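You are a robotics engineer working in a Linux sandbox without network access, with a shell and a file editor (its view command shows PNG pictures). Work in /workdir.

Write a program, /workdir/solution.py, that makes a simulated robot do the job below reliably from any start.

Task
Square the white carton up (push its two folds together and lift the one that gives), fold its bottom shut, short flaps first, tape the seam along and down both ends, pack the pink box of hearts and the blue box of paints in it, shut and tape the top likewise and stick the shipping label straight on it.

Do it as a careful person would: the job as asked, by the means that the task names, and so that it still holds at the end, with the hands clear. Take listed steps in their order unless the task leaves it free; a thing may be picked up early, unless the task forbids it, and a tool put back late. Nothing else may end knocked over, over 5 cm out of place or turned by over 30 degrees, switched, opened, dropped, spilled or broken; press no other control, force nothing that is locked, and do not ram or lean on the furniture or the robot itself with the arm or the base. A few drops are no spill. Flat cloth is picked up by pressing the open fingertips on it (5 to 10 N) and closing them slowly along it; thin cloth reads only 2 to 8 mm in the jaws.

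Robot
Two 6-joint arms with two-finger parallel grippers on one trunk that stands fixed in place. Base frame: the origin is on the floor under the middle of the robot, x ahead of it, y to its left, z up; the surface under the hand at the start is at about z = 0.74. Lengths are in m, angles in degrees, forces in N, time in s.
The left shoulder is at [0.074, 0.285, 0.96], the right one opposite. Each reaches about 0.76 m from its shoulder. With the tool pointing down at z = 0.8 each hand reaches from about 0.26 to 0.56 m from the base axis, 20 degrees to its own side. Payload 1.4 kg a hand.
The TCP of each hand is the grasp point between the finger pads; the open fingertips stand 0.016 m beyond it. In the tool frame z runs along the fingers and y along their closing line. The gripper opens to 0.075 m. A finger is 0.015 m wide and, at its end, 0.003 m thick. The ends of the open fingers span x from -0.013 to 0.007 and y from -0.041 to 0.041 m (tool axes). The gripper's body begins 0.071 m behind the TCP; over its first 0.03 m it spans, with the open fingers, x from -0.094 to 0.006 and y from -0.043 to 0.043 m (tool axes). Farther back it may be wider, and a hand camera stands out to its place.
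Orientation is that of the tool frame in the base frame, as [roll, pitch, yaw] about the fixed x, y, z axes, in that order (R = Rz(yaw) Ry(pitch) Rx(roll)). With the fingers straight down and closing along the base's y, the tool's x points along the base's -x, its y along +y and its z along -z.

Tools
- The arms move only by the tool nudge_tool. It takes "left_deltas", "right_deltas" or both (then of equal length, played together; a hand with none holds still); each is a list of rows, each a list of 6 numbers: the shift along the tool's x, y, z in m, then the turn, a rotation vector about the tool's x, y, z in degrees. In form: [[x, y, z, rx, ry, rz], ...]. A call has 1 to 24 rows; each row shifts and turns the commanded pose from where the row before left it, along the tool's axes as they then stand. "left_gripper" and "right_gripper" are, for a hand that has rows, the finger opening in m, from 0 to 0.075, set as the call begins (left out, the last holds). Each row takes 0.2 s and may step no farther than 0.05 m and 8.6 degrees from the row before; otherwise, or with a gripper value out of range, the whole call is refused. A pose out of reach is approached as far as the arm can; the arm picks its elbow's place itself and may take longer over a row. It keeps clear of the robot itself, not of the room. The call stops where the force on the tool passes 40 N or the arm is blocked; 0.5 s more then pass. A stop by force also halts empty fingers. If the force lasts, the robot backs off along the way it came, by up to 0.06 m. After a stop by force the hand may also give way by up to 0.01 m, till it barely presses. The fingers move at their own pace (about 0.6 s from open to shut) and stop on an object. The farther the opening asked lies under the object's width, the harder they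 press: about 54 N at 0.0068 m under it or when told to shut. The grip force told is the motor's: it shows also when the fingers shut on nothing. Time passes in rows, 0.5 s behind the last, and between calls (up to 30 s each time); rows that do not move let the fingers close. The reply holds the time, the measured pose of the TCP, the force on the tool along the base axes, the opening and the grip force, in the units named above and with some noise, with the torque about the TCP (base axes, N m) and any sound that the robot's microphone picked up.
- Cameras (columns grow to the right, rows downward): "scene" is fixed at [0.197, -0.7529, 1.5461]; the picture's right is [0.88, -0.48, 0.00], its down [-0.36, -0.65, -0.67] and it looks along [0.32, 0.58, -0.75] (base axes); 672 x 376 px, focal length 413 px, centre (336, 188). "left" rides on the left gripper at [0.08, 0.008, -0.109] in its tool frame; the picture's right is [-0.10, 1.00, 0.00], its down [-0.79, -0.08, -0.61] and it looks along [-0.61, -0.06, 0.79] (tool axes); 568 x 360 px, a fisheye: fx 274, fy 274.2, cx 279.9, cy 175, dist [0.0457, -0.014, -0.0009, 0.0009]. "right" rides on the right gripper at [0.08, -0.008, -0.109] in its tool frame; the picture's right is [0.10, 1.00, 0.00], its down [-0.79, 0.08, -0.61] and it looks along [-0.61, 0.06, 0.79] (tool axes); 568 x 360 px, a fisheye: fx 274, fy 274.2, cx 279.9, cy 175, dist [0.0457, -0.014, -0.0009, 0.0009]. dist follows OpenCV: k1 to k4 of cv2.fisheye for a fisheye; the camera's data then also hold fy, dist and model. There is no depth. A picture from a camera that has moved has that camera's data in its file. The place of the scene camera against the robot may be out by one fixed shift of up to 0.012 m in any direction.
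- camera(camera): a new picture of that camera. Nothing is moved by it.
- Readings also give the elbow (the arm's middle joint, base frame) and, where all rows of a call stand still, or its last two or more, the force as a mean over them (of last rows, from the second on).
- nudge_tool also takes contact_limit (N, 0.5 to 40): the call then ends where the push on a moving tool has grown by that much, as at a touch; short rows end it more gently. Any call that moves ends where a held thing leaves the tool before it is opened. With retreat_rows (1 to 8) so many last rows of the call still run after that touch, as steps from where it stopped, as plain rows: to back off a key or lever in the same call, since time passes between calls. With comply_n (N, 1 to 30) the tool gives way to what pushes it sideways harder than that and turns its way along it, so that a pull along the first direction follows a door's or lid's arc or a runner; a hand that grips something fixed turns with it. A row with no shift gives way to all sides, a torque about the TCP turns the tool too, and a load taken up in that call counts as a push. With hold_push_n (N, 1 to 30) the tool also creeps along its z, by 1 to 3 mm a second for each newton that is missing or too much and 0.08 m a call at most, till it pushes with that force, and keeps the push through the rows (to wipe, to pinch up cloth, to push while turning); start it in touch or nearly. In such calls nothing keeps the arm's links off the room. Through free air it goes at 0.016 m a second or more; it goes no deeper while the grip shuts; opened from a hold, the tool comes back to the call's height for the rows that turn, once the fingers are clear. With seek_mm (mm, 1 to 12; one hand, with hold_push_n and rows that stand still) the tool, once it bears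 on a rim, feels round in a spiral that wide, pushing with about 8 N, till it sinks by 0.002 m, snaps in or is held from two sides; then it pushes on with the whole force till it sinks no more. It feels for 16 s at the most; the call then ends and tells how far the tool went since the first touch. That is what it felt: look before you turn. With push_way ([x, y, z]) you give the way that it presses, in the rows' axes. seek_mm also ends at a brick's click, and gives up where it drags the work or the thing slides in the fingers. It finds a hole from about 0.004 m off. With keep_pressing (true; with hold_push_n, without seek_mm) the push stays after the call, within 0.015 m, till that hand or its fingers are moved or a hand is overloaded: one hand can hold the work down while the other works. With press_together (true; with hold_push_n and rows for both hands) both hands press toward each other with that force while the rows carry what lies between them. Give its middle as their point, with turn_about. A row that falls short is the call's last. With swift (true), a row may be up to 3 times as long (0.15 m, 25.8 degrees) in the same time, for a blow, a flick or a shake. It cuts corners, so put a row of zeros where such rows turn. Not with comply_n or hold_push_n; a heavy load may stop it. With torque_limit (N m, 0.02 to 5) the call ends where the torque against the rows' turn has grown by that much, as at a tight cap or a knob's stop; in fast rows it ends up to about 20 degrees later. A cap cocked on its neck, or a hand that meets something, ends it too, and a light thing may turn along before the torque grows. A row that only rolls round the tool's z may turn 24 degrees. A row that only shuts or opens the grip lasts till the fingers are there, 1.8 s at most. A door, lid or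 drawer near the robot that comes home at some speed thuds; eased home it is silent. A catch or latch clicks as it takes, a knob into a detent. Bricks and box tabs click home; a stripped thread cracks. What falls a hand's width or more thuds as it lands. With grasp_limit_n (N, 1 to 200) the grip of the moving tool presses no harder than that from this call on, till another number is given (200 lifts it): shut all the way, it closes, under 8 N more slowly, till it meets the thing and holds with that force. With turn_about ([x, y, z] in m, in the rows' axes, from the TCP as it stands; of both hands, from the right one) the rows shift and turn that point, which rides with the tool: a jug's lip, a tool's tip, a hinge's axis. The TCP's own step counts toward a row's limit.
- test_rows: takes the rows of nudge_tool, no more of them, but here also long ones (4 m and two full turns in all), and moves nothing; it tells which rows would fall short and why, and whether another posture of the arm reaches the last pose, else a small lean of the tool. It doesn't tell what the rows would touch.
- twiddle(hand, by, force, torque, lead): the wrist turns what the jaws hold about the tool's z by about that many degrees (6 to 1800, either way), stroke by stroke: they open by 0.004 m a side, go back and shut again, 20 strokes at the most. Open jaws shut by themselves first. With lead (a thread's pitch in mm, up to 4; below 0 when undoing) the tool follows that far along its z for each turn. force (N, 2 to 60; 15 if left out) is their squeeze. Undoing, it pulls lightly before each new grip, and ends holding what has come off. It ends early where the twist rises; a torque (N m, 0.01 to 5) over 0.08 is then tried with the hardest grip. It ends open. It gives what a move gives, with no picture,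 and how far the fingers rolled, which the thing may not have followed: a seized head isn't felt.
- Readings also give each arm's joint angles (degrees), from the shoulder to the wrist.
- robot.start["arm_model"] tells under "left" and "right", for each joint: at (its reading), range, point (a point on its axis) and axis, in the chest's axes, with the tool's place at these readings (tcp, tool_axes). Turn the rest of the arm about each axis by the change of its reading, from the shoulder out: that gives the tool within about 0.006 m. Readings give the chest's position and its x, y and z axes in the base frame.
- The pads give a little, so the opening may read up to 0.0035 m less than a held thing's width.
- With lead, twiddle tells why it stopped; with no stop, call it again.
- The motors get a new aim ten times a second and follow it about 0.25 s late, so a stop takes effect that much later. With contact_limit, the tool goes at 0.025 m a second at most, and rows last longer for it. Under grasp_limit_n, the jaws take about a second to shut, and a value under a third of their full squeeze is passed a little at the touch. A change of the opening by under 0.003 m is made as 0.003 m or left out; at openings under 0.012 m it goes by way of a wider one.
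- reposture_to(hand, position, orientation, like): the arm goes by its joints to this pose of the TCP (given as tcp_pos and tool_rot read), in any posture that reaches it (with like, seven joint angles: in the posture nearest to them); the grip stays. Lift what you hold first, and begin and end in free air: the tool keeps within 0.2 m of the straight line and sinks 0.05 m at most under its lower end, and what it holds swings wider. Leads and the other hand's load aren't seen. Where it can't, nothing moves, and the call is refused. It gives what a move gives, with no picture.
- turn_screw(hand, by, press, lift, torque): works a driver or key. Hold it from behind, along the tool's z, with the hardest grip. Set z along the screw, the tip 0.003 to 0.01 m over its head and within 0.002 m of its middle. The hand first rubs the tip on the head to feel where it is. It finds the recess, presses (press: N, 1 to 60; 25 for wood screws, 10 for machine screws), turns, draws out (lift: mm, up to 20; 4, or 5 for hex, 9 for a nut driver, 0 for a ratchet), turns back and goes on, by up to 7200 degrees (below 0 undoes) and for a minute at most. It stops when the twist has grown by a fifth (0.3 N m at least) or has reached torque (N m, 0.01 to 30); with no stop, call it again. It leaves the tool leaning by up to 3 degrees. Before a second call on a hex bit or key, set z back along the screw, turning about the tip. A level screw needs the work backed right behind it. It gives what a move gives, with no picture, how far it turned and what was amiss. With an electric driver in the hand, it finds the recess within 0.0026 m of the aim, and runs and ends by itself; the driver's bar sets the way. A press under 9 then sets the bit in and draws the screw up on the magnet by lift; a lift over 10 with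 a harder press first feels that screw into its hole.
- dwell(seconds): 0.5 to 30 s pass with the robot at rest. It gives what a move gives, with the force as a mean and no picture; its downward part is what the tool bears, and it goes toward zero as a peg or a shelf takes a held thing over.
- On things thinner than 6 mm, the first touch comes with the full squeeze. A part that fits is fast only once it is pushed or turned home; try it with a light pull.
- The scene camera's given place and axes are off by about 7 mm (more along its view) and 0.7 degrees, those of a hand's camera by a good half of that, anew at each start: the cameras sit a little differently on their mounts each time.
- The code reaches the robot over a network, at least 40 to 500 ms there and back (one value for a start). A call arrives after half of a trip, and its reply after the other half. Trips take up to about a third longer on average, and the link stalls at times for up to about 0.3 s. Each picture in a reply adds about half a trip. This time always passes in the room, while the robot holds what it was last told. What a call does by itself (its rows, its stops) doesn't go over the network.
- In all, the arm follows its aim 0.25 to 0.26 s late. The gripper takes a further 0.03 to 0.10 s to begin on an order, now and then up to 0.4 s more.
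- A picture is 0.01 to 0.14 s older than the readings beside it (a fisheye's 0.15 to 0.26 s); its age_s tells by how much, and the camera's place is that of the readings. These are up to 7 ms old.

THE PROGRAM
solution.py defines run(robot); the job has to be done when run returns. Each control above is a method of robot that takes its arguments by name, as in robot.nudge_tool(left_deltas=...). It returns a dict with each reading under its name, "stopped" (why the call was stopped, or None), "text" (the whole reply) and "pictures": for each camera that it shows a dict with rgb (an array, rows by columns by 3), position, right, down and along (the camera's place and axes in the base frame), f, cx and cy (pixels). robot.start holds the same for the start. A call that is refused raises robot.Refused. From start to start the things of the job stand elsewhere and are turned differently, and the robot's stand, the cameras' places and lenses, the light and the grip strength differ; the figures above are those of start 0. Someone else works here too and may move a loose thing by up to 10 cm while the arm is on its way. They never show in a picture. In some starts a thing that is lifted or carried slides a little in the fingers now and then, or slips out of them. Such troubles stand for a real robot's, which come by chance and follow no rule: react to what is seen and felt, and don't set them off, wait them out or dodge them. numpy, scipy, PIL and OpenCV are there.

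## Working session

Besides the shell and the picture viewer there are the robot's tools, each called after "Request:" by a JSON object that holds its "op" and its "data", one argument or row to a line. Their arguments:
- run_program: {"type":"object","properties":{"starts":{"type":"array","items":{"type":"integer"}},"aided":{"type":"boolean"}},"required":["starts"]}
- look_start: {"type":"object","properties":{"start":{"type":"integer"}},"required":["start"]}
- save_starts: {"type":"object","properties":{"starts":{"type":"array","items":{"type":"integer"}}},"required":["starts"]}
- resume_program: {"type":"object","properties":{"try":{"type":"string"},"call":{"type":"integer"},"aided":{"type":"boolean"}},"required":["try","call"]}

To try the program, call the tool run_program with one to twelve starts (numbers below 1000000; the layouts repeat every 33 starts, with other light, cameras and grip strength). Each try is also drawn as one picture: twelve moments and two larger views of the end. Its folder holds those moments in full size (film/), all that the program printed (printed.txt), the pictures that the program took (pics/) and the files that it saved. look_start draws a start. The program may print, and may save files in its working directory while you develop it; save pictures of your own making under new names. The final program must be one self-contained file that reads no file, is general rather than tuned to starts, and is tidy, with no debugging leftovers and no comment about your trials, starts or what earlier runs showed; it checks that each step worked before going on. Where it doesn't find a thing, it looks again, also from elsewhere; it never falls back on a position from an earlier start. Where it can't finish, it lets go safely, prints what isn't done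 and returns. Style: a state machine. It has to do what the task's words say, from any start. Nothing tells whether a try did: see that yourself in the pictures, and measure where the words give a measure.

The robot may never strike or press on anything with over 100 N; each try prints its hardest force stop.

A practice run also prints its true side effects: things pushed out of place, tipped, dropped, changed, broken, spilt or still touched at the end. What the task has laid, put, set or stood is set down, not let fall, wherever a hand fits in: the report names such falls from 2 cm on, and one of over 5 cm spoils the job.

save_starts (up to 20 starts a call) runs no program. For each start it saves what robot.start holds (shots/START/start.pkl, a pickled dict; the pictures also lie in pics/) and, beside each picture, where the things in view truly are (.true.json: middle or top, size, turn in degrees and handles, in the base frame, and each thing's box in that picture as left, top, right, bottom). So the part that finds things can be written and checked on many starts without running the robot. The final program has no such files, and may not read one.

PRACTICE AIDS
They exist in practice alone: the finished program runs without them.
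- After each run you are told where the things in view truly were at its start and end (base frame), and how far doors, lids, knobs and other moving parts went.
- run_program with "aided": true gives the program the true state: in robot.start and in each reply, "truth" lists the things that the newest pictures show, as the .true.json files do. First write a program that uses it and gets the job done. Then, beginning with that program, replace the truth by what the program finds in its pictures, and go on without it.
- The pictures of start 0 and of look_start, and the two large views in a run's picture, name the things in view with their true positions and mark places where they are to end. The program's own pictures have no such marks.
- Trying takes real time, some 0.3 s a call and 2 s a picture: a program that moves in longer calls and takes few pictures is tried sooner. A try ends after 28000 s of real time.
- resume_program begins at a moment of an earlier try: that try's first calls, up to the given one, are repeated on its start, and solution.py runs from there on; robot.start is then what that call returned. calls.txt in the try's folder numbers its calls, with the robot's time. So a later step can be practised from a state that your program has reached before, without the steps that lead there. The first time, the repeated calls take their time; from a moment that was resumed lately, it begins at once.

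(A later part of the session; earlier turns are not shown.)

View /workdir/v/a.png

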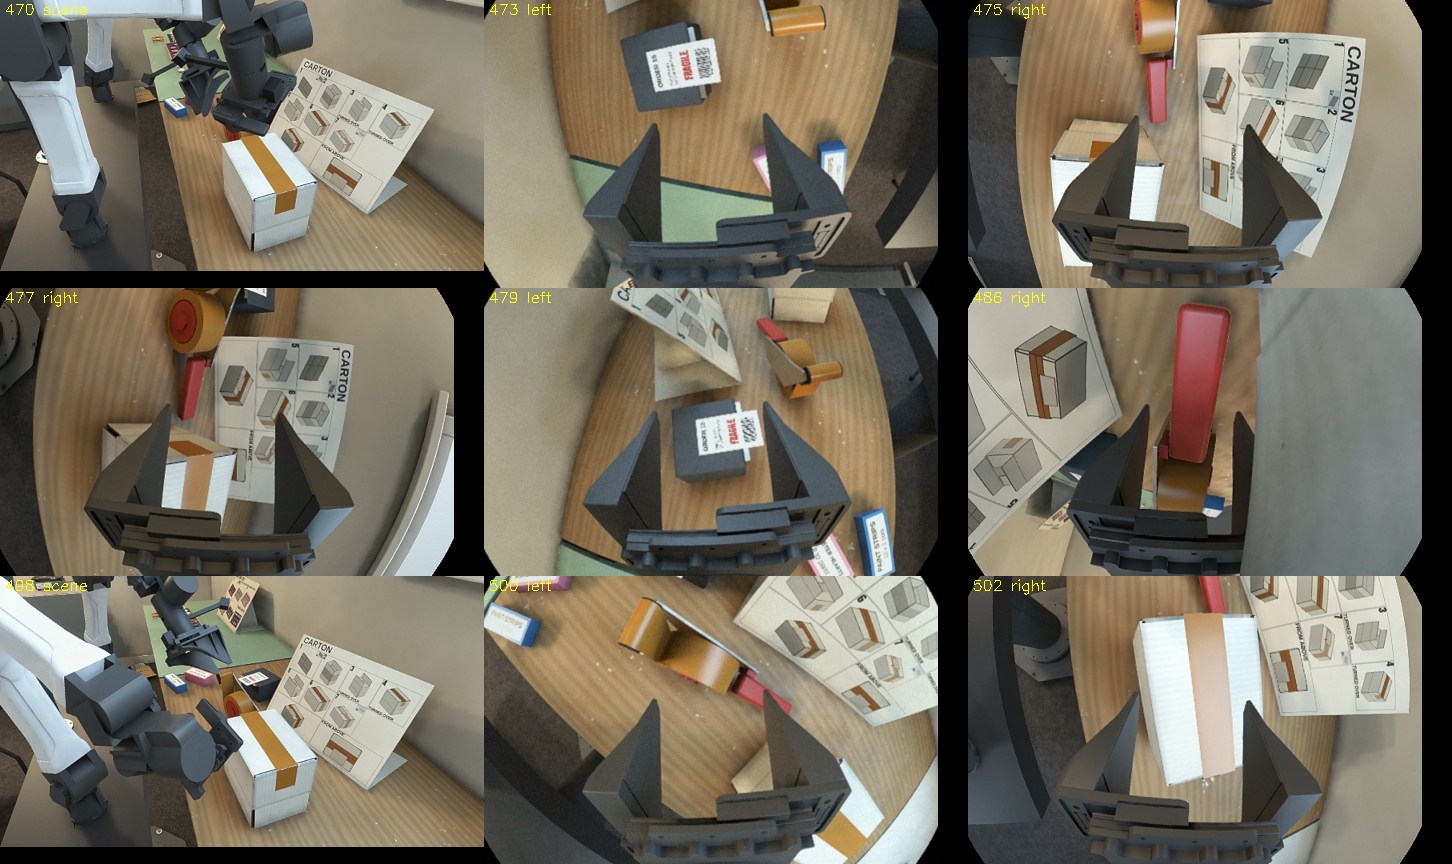

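```bash
cd /workdir && wc -l src/* && cat src/g_scene.py
```

```text
   250 src/a_geometry.py
   476 src/b_arms.py
   216 src/c_vision.py
   180 src/d_fitting.py
   206 src/e_things.py
    92 src/f_carton.py
   257 src/g_scene.py
   374 src/h_carrying.py
   244 src/i_opening.py
   258 src/j_closing.py
   140 src/k_label.py
   292 src/z_job.py
  2985 total


# ---------------------------------------------------------------- what is where

# Poses (x, y, z, bearing, tilt, roll) of the left and right hand from which the table is first looked over.
SURVEY = [((0.36, 0.23, 0.90, -80, 5, -90), (0.31, -0.19, 0.90, -60, 30, -65)),
          ((0.44, -0.05, 0.95, -5, 35, 45), (0.36, -0.46, 0.90, -35, 10, -45)),
          ((0.42, 0.24, 0.91, 35, 40, 90), (0.45, -0.10, 1.00, 70, 35, 35)),
          ((0.50, 0.25, 0.98, -20, 20, 40), (0.47, -0.43, 0.93, 35, 30, 100)),
          ((0.34, 0.37, 0.88, -55, 5, -65), (0.48, -0.20, 0.94, -10, 15, 45)),
          ((0.49, 0.19, 0.94, -50, 40, -60), (0.47, -0.44, 0.94, -65, 30, 25)),
          ((0.28, 0.11, 0.92, -60, 30, -70), (0.48, -0.16, 0.90, 20, 35, 95)),
          ((0.44, 0.20, 0.99, 35, 30, -30), (0.45, -0.51, 0.92, -60, 20, 20)),
          ((0.47, 0.23, 0.91, 35, 5, -35), (0.44, -0.59, 0.95, -30, 25, 55))]


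def pose_aim(pose):
    return Aim(vec(*pose[:3]), tool(*pose[3:]))


def rest(name):
    """Where a hand waits, out of the way of the other."""
    return pose_aim((0.36, 0.34 * SIDES[name], 0.95, 0, 15, 0))


def aside(name):
    """Where a hand waits while the other reaches over to its side."""
    return pose_aim((0.34, 0.45 * SIDES[name], 0.98, 25 * SIDES[name], 40, 0))


class Scene:
    """Where the things were last seen, and the ways to look for them."""

    def __init__(self, rig):
        self.rig = rig
        self.places = {}
        self.carton = self.carton_to_be = self.fallen_gun = None
        self.packed = []
        self.front = self.left_end = None
        self.surveyed = False

    def note(self, name, place):
        self.places[name] = place
        self.rig.obstacles[name] = block_at(place, *ROOM[name])

    def note_carton(self, carton):
        self.carton = carton
        self.rig.obstacles['carton'] = bounding(carton.shape(carton.state), carton.state[2])

    def flatten(self):
        """Takes the carton for a flat sheet again."""
        self.carton = None
        self.forget('carton')
        self.find('sheet', self.rig.arms.values())

    def forget(self, name):
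        self.rig.obstacles.pop(name, None)

    def take_stock(self):
        """Looks for what a setback may have left elsewhere: the carton, and things that have left a hand unseen."""
        arms, gun_lost = list(self.rig.arms.values()), 'gun' not in self.rig.obstacles or self.fallen_gun is not None
        if gun_lost:
            self.rig.obstacles['unknown'] = Block(vec(0.6, 0, TABLE), vec(0.9, 2, 0.32))
        if self.carton is None:
            self.find('sheet', arms)
        else:
            views, middle = [self.rig.look('scene')], self.carton.rim - 0.04 * Z
            for arm in arms:
                views = self.look_again(arm, middle, views)
            cartons = [each for carton in (self.carton, self.carton_to_be) if carton for each in carton.variants()]
            self.measure(cartons, (0.02, 0.02, 8, 10, *[0.1 if self.carton.stance == 'lying' else 10] * 4), arms, views)
        if gun_lost:
            self.find_fallen_gun()
        for name in set(BOXES) - set(self.rig.obstacles) - set(self.packed):
            if not self.in_carton(name, self.rig.left):
                self.find(name, [self.rig.left])

    def find_fallen_gun(self):
        """Looks down on the table round the gun's last place, then at the gun from several sides."""
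        rig, views = self.rig, [self.rig.look('scene')]
        last = vec(0.5, np.clip(self.places['gun'][1], -0.4, 0.1), TABLE)
        for arm in rig.arms.values():
            views = self.look_again(arm, last + 0.12 * arm.side * Y, [], -Z) + views
        for attempt in range(6):
            guess = self.guess_fallen_gun(views)
            if attempt and self.note_fallen_gun(views, guess):
                return self.forget('unknown')
            middle = fallen_gun_shape(GUN_FACES, guess).mean((0, 1))
            views = self.look_again(rig.left if middle[1] > (-0.3 if attempt % 2 else 0) else rig.right, middle, views)
        raise Setback('the gun was not found')

    def guess_fallen_gun(self, views):
        """Roughly how the gun lies, on the table or on the carton."""
        for name in set(BOXES) & set(self.rig.obstacles):
            views = [view.behind(box_shape(BOXES[name][0] + 0.012)(self.places[name])) for view in views]
        beside = [view.behind(self.carton.shape(self.carton.state)) for view in views]
        return max(search_fallen_gun(beside, [(0.46, -0.42, 0), (0.46, 0.14, 0)], 0.3, GUN_RESTS),
                   search_fallen_gun(views, [self.carton.rim - TABLE * Z], 0.14, GUN_RESTS[:2]), key=lambda each: each[0])[1]

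    def note_fallen_gun(self, views, guess):
        """Whether the gun's outline fits near a guess. Unless it lies flat on the table, its state is kept."""
        faces = self.carton.shape(self.carton.state)
        found = refit_fallen_gun([view.behind(faces, gun_pose(guess)[0]) for view in views], guess)
        if found.support < WELL_SEEN or found.doubt[:2].max() > 0.003:
            return False
        p, R = gun_pose(found.state)
        self.note('gun', found.state[[0, 1, 3]])
        self.fallen_gun = None if R[2, 2] > cos(12) and found.state[2] < 0.012 else found.state
        if self.fallen_gun is not None:
            self.rig.obstacles['gun'] = bounding(p + GUN_HULL @ R.T, found.state[3])
        return True

    def room(self, points, ignore=()):
        """How far points are from the robot's body and from the things on the table."""
        blocks = [block for name, block in self.rig.obstacles.items() if name not in ('table', *ignore)]
        return np.min([block.distance(points) for block in blocks + ROBOT_BODY], 0)

    def depth_of_work(self, size, y, best):
        """How far ahead a footprint lies clear of the feeder, as near to the best depth as may be."""
        def cost(x):
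            room = self.room(posed(outline(size), vec(x, y, -90)), ('sheet', 'carton', 'gun', *BOXES)).min()
            return abs(x - best) + 5 * max(0.012 - room, 0)

        return min(np.arange(0.34, 0.48, 0.005), key=cost)

    def sheet_goal(self):
        return vec(self.depth_of_work(vec(0.46, SHEET[1]), -0.02, max(0.43, self.front + 0.11)), -0.075, -90)

    def aim_cost(self, arm, aims, gap, ignore):
        """How badly aims suit an arm, by its joints' range and by the things that it comes near."""
        margin = arm.margin(*aims, aims[0].by(0.06 * Z))
        if margin < 3:
            return np.inf
        room = self.rig.room(arm.spheres(np.array([arm.angles(aim) for aim in aims]), gap), ignore).min()
        return max(12 - margin, 0) / 10 + 200 * max(0.008 - room, 0)

    def survey(self):
        rig, views = self.rig, []
        rig.obstacles['unknown'] = Block(vec(0.6, 0, TABLE), vec(0.9, 2, 0.18))
        for k, poses in enumerate(SURVEY):
            rig.travel(*map(pose_aim, poses))
            views += [rig.look(camera) for camera in [*SIDES] + ['scene'] * (k % 4 == 0)]
        rig.balance(views)
        marks = calibrate(rig, views)
        self.front, self.left_end = find_table(views)
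        for name in FINDERS:
            self.find(name, rig.arms.values(), views=views)
        self.forget('unknown')
        rig.obstacles['leaflet'] = find_leaflet(marks, [rig.obstacles[name] for name in FINDERS])
        self.surveyed = True

    def pictures(self, point):
        return [self.rig.look(camera) for camera in ['scene'] + [name for name, arm in self.rig.arms.items()
                                                                 if arm.faces(point)]]

    def look_again(self, arm, point, views, way=None):
        self.rig.travel(**{arm.name: self.rig.vantage(arm, point, views, way)}, jaws={arm.name: OPEN})
        return views + [self.rig.look(arm.name)]

    def past_carton(self, views, place):
        """The views without what the carton hides of the table round a place."""
        if self.carton is None or place is None:
            return views
        return [view.behind(self.carton.shape(self.carton.state), at_height(place, TABLE)) for view in views]

    def find(self, name, free=(), views=None, doubt=0.0015):
        """Finds a loose thing, first near where it was. Free hands go to look from elsewhere if need be."""
        last, free = self.places.get(name), list(free)
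        views = views or self.pictures(at_height(last, TABLE))

        def allowed(points, reach):
            inside = anywhere(points) if last is None else near(last, reach)(points)
            return inside & ~near(self.places['gun'], 0.14)(points) if name in BOXES else inside

        for attempt in range(5):
            found = FINDERS[name](self.past_carton(views, last), partial(allowed, reach=0.13 + 0.1 * attempt), last)
            if found.support > WELL_SEEN and found.doubt[:2].max() < doubt:
                self.note(name, found.state)
                return found.state
            if not free:
                break
            centre = found.state if last is None or attempt % 2 else last
            views = self.look_again(free[attempt % len(free)], at_height(centre, TABLE), views)
        if name in GRIPS:
            self.forget(name)
        raise Setback(f'the {name} was not found')

    def approach(self, name, hover, tolerance, free):
        """Brings the hands near a thing by a function that plans for its noted place, till it is seen to lie there.

        Gives the plan, and the place that it was made for.
        """
        confirmed = False
        for _ in range(4):
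            plan, place = hover(), self.places[name]
            if confirmed:
                return plan, place
            aims = [arm.aim for arm in free]
            shift = self.find(name, free, doubt=max(0.4 * tolerance, 0.0015)) - place
            confirmed = norm(shift[:2]) < tolerance and abs(wrap(shift[2], 180)) < 500 * tolerance
            if confirmed and all(arm.aim is aim for arm, aim in zip(free, aims)):
                return plan, place
        raise Setback(f'the {name} does not keep still')

    def measure(self, cartons, spread, free, views=None):
        """Fits the carton to new pictures, starting from the ways it may be, then from guesses round those."""
        middle, spread = cartons[0].rim - 0.04 * Z, vec(*spread)
        views, guesses = views or self.pictures(middle), cartons

        def fitted(carton, shift=0.0):
            found = fit(carton.shape, carton.state + shift, spread, views, 'card')
            return found.support, found.doubt[:2].max(), replace(carton, state=found.state)

        for attempt in range(4):
            fits = sorted(map(fitted, guesses), key=lambda each: -each[0])
            for k, noise in enumerate(self.rig.random.normal(size=(6 + 8 * attempt, len(spread)))):
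                if max(each[0] for each in fits) < PLAINLY_SEEN:
                    fits.append(fitted(fits[k % min(3, len(guesses))][2] if len(cartons) > 1 else cartons[0],
                                       (1.5 + attempt) * noise * spread))
            support, doubt, carton = max(fits, key=lambda each: each[0])
            if support > WELL_SEEN and doubt < 0.0012:
                self.note_carton(carton)
                self.carton_to_be = None
                return carton
            views, guesses = self.look_again(free[attempt % len(free)], middle, views), [carton] + cartons
        raise Setback('the carton is not as expected')

    def in_carton(self, name, arm):
        """Whether a box's colour shows inside the open carton; it is then noted as packed."""
        carton, views = self.carton, []
        if carton is None or carton.stance != 'upright':
            return False
        points = np.array([carton.at(along, across, -0.05) for along in np.arange(-0.095, 0.1, 0.003)
                           for across in np.arange(-0.066, 0.07, 0.003)])
        for attempt in range(3):
            view = self.look_again(arm, carton.rim, views, -Z)[-1] if attempt or not arm.faces(carton.rim) \
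                else self.rig.look(arm.name)
            rays = points - view.position
            seen = view.shows(points) & (meets(carton.shape(carton.state), view.position, unit(rays)) > norm(rays))
            coloured = view.sample(likeness(view, BOXES[name][1]), view.project(points[seen])) > 0.5
            if coloured.sum() > 40:
                self.packed.append(name)
                return True
            views.append(view)
        return False

    def views_of_ends(self, views):
        """More pictures that show the carton's top and both its end walls."""
        views = views + [self.rig.look('scene')]
        for arm in self.rig.arms.values():
            outward = -arm.side * self.carton.u
            points = self.carton.strip(HALF_LENGTH * outward, HALF_LENGTH * outward - 0.07 * Z)
            for _ in range(3):
                views = self.look_again(arm, points.mean((0, 1)), views, unit(-outward - 0.7 * Z))
                if views[-1].shows(points).mean() > 0.97:
                    break
        return views
```

```bash
cd /workdir && cat src/e_things.py
```

```text
# ---------------------------------------------------------------- the things

LENGTH, WIDTH, HEIGHT, CARD = 0.2, 0.14, 0.1, 0.0035
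LONG_FLAP, SHORT_FLAP = 0.07, 0.066
SHEET = vec(LENGTH + WIDTH + CARD, HEIGHT + 2 * LONG_FLAP, 0.011)
BOXES = {'pink box': (vec(0.115, 0.055, 0.04), 'red'), 'blue box': (vec(0.12, 0.048, 0.035), 'blue')}
PACKING_ORDER = list(BOXES)
LABEL = vec(0.1, 0.06, 0)
FEEDER = vec(0.12, 0.118, 0.075)
FEEDER_BEHIND_LABEL, LABEL_HEIGHT = 0.033, TABLE + FEEDER[2]

# The gun's frame has its origin where the handle is gripped, x toward the roller and z up as it lies.
GUN_HEIGHT = TABLE + 0.029
GUN_ROLLER, GUN_ROLL = vec(0.192, -0.029, 0), vec(0.088, 0.0275, 0)
GUN_HANDLE = box_faces((-0.1, -0.0105, -0.015), (0.027, 0.0105, 0.015))
GUN_PLATE = np.insert([[(0.012, -0.015), (0.116, -0.025), (0.116, 0.041), (0.012, 0.041)],
                       [(0.116, -0.025), (0.187, -0.038), (0.196, -0.029), (0.116, 0.041)]], 2, -0.029, 2)
GUN_FACES = np.vstack([GUN_HANDLE, disc_faces(GUN_ROLL + 0.025 * Z, 0.037)])
GUN_UNDERSIDE = np.vstack([GUN_HANDLE, disc_faces(GUN_ROLL - 0.025 * Z, 0.037), GUN_PLATE])
GUN_HULL = np.vstack([*GUN_HANDLE[:2], *(disc_faces(middle + z * Z, radius)[:, 1] for z in (-0.029, 0.027)
                                        for middle, radius in ((GUN_ROLL, 0.051), (GUN_ROLLER, 0.014)))])
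GUN_RESTS = vec((0, 0), (-3, 180), (-21, -90), (47, -90), (-6, 90))  # pitch and roll: on either side, or on an edge


def block_at(place, size, shift=ZERO):
    """The block of a thing that stands on the table, reaching down into it."""
    return Block(at_height(place, TABLE + size[2] - 0.2) + turn(Z, place[2]) @ shift, at_height(size, 0.4), place[2])


def outline(size):
    """Points round a footprint."""
    faces = box_faces((*-size[:2] / 2, 0), (*size[:2] / 2, TABLE - 0.1))[-1:]
    return np.vstack([faces[0], edge_points(faces, np.full(4, 7))[0]])


def anywhere(points):
    return (np.abs(points[..., 1] + 0.1) < 0.65) & (points[..., 0] < 0.78)


def near(place, distance):
    return lambda points: norm(points[..., :2] - place[:2]) < distance


def sheet_shape(place):
    """The two upper panels of the flat carton."""
    left, crease, right = vec(-SHEET[0] / 2, 0, 0.006), vec(WIDTH - SHEET[0] / 2, 0, 0.011), vec(SHEET[0] / 2, 0, 0.011)
    half = SHEET[1] / 2 * Y
    return posed(np.array([quad(left, half, crease - left), quad(crease, half, right - crease)]) + TABLE * Z, place)


def find_sheet(views, allowed, last):
    """The flat carton's middle, and the bearing from its short upper panel to its long one."""
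    slit = np.array([(u, w * side, TABLE + 0.01) for u in np.linspace(-0.036, -0.024, 9)
                     for w in np.linspace(0.06, 0.11, 10) for side in (1, -1)])

    def slit_darkness(found):
        points = posed(slit, found.state)
        shades = [view.sample(view.rgb, view.project(points))[view.shows(points), 1] for view in views]
        return np.mean([1 - np.percentile(s, 15) / np.percentile(s, 85) for s in shades if len(s) > 40] or 0)

    guess = search(views, [('white', TABLE + 0.01, rectangle(*SHEET[:2], 0.03))], 0.25, allowed)
    fits = [best_fit(sheet_shape, [guess, last], (0.01, 0.01, 4), views, 'white')]
    fits.append(fit(sheet_shape, fits[0].state - np.sign(fits[0].state[2] + 90) * 180 * Z, (0.01, 0.01, 4), views, 'white'))
    return max(fits, key=slit_darkness)


def box_shape(size):
    return lambda place: posed(box_faces((*-size[:2] / 2, TABLE), (*size[:2] / 2, TABLE + size[2])), place)


def find_box(name, views, allowed, last):
    """A box with its white label up; one that has fallen may show a plain face instead."""
    size, colour = BOXES[name]

    def border(along, across):
        return rectangle(*size[:2] + 0.004, 0.03)(along, across) - 2 * within(along, across, *size[:2] - 0.012)

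    def found(size, layers):
        return best_fit(box_shape(size), [search(views, layers, 0.1, allowed), last], (0.008, 0.008, 8), views, colour)

    fits = [found(size, [(colour, TABLE + size[2] - 0.002, border),
                         ('white', TABLE + size[2], rectangle(*size[:2] - 0.014, 0.008))])]
    if fits[0].support < WELL_SEEN:
        fits += [found(each, [(colour, TABLE + each[2], rectangle(*each[:2], 0.03))]) for each in (size, size[[0, 2, 1]])]
    return max(fits, key=lambda each: each.support)


def gun_shape(place):
    return posed(GUN_FACES + GUN_HEIGHT * Z, place)


def find_gun(views, allowed, last):
    def core(along, across):
        radius = np.hypot(along - GUN_ROLL[0], across - GUN_ROLL[1])
        return 2.0 * (radius < 0.036) - (radius < 0.054)

    layers = [('red', GUN_HEIGHT + 0.026, core),
              ('red', GUN_HEIGHT + 0.012, lambda along, across: rectangle(0.12, 0.026)(along + 0.038, across))]
    guess = search(views, layers, 0.15, allowed, range(0, 360, 5))
    return best_fit(gun_shape, [guess, last], (0.008, 0.008, 5), views, 'red')


def gun_pose(state):
    """The gun's origin and axes for (x, y, the gap under it, bearing, pitch, roll); the state may be a stack."""
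    R = Rotation.from_euler('ZYX', state[..., 3:], degrees=True).as_matrix()
    return state[..., :3] + (TABLE - (R[..., 2, :] @ GUN_HULL.T).min(-1))[..., None] * Z, R


def gun_colours(states, views, images):
    """For handle, hub, side plate and roll at these states: how much of their colour shows in images of red,
    tape and grey, and how much of them is in view."""
    ring = np.array([heading(angle) for angle in range(0, 360, 60)])
    points = np.vstack([np.linspace(-0.088 * X, 0.012 * X, 6), GUN_ROLL + 0.026 * Z + 0.022 * ring,
                        np.linspace(vec(0.025, 0.02, -0.029), vec(0.16, -0.016, -0.029), 6), GUN_ROLL + 0.046 * ring, GUN_ROLLER])
    p, R = gun_pose(states)
    points, total, weight = points @ np.swapaxes(R, 1, 2) + p[:, None], 0, 1.0
    for view, image in zip(views, images):
        red, tape, grey, free = np.moveaxis(view.sample(image, view.project(points)), -1, 0)
        above, below = (np.clip(3 * side * (unit(view.position - p) * R[:, :, 2]).sum(1), 0, 1)[:, None] for side in (1, -1))
        shown = free * np.repeat(np.c_[np.full(len(p), 1.5), above, below, np.full(len(p), 0.7)], (6, 6, 6, 7), 1)
        roll = np.maximum(tape, above * red + below * grey)
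        total += (shown * np.c_[red[:, :12], grey[:, 12:18], roll[:, 18:]]).sum(1)
        weight += shown.sum(1)
    return total, weight


def search_fallen_gun(views, bases, reach, rests):
    """The gun's likeliest state round some base points (x, y, height over the table), after its score."""
    random = np.random.default_rng(0)
    sharp = [np.dstack([*(likeness(view, colour) for colour in ('red', 'tape', 'white')), np.float32(view.free)])
             for view in views]
    kinds = vec(*((*base, bearing, *rest) for base, bearing, rest in product(bases, range(0, 360, 45), rests)))[:, None]
    states = kinds + random.uniform(-1, 1, (len(kinds), 1200, 6)) * vec(reach, reach, 0, 23, 0, 0)
    for scale in 0.8 ** np.arange(12):
        images = [cv2.GaussianBlur(image, (0, 0), 2 + 9 * scale ** 2) for image in sharp]
        states[..., 2] = np.abs(states[..., 2])
        shown, in_view = np.moveaxis([gun_colours(each, views, images) for each in states], 1, 0)
        unsteady = np.tanh(norm((states - kinds) / vec(np.inf, np.inf, 0.03, np.inf, 30, 30)))
        scores = (shown - 0.4 * (1 - scale) * in_view) / len(views) - 0.8 * unsteady
        best = np.take_along_axis(states, np.argsort(-scores)[:, :6, None], 1)
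        jitter = scale * random.normal(size=(len(kinds), 150, 6)) * vec(0.02, 0.02, 0.003, 14, 6, 8)
        states = np.hstack([best, np.repeat(best, 25, 1) + jitter])
    return scores.max(), best[scores.max(1).argmax(), 0]


def fallen_gun_shape(faces, state):
    p, R = gun_pose(state)
    return p + faces @ R.T


def refit_fallen_gun(views, state):
    """Fits the gun's outline from a rough state, or, unless that fits plainly better, from the nearest way to rest."""
    resting = np.r_[state[:2], state[2] * (state[2] > 0.06), state[3], GUN_RESTS[norm(wrap(GUN_RESTS - state[4:])).argmin()]]
    p, R = gun_pose(state)
    above = vec(*(unit(view.position - p) @ R[:, 2] for view in views))
    faces, colour = (GUN_FACES, 'red') if above.sum() > 0 else (GUN_UNDERSIDE, 'red and grey')
    views = [view for view, same_side in zip(views, above * np.sign(above.sum())) if same_side > -0.1]
    fits = [fit(partial(fallen_gun_shape, faces), guess, (0.012, 0.012, loose / 1000, 8, loose, loose), views, colour)
            for guess, loose in ((resting, 1), (state, 8))]
    return fits[int(fits[1].support > fits[0].support + 0.08)]


def label_shape(place):
    return posed(box_faces((*-LABEL[:2] / 2, LABEL_HEIGHT), (*LABEL[:2] / 2, LABEL_HEIGHT))[-1:], place)


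def find_label(views, allowed, last):
    """The label on its feeder: its middle, and the bearing from its free end into the feeder."""
    def surround(along, across):
        return within(along - FEEDER_BEHIND_LABEL, across, *FEEDER[1::-1]) - 2.0 * within(along, across, *LABEL[:2])

    layers = [('white', LABEL_HEIGHT, rectangle(*LABEL[:2])), ('dark', LABEL_HEIGHT, surround)]
    guess = search(views, layers, 0.12, allowed, range(-75, 76, 5))
    return best_fit(label_shape, [guess, last], (0.008, 0.008, 6), views, 'white')


def find_table(views):
    """Where the wooden table begins ahead of the robot, and where it ends on the left."""
    grid = table_grid(TABLE, 0.004)
    warmth, weight = fused(views, lambda view: view.rgb @ np.float32([1, 0, -0.6]), grid)
    xs, ys = grid[0, :, 0], grid[:, 0, 1]
    ahead = np.median(warmth[np.abs(ys + 0.1) < 0.45], 0)
    front = xs[2 + np.argmax((ahead[4:] - ahead[:-4]) * (xs[2:-2] < 0.42) * (xs[2:-2] > 0.14))]
    redness = fused(views, lambda view: view.rgb @ np.float32([1, -1, 0]), grid)[0]
    across = np.median(redness[:, np.abs(xs - front - 0.17) < 0.15], 1)
    return front, ys[3 + np.argmax((across[:-6] - across[6:]) * (ys[3:-3] > 0.25))]


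def find_leaflet(marks, things):
    """A block round the marks that stand above the table and belong to none of the things."""
    above = (marks[:, 2] > TABLE + 0.02) & (marks[:, 2] < TABLE + 0.2) & (np.abs(marks[:, 0] - 0.72) < 0.2)
    marks = marks[above & (np.abs(marks[:, 1] + 0.2) < 0.45) & np.all([b.distance(marks) > 0.03 for b in things], 0)]
    for reach in (0.3, 0.28):
        marks = marks[norm((marks - np.median(marks, 0)) * vec(2.5, 1, 0)) < reach]
    bearing = -np.degrees(np.linalg.lstsq(np.c_[marks[:, 1:], np.ones(len(marks))], marks[:, 0], rcond=None)[0][0])
    low, high = np.percentile(marks @ turn(Z, bearing), [2, 98], axis=0) + np.outer([-1, 1], vec(0.025, 0.05, 0))
    return Block(at_height(turn(Z, bearing) @ (low + high) / 2, TABLE), at_height(high - low, 0.54), bearing)


FINDERS = {'sheet': find_sheet, 'gun': find_gun, 'label': find_label, **{name: partial(find_box, name) for name in BOXES}}

# The size of the block that each thing fills, and the shift of its middle from the thing's place.
ROOM = {'sheet': (SHEET, ZERO), 'gun': (vec(0.31, 0.125, 0.058), vec(0.055, 0.016, 0)),
        'label': (FEEDER + 0.02 * X, (FEEDER_BEHIND_LABEL - 0.01) * X), **{name: (BOXES[name][0], ZERO) for name in BOXES}}
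```

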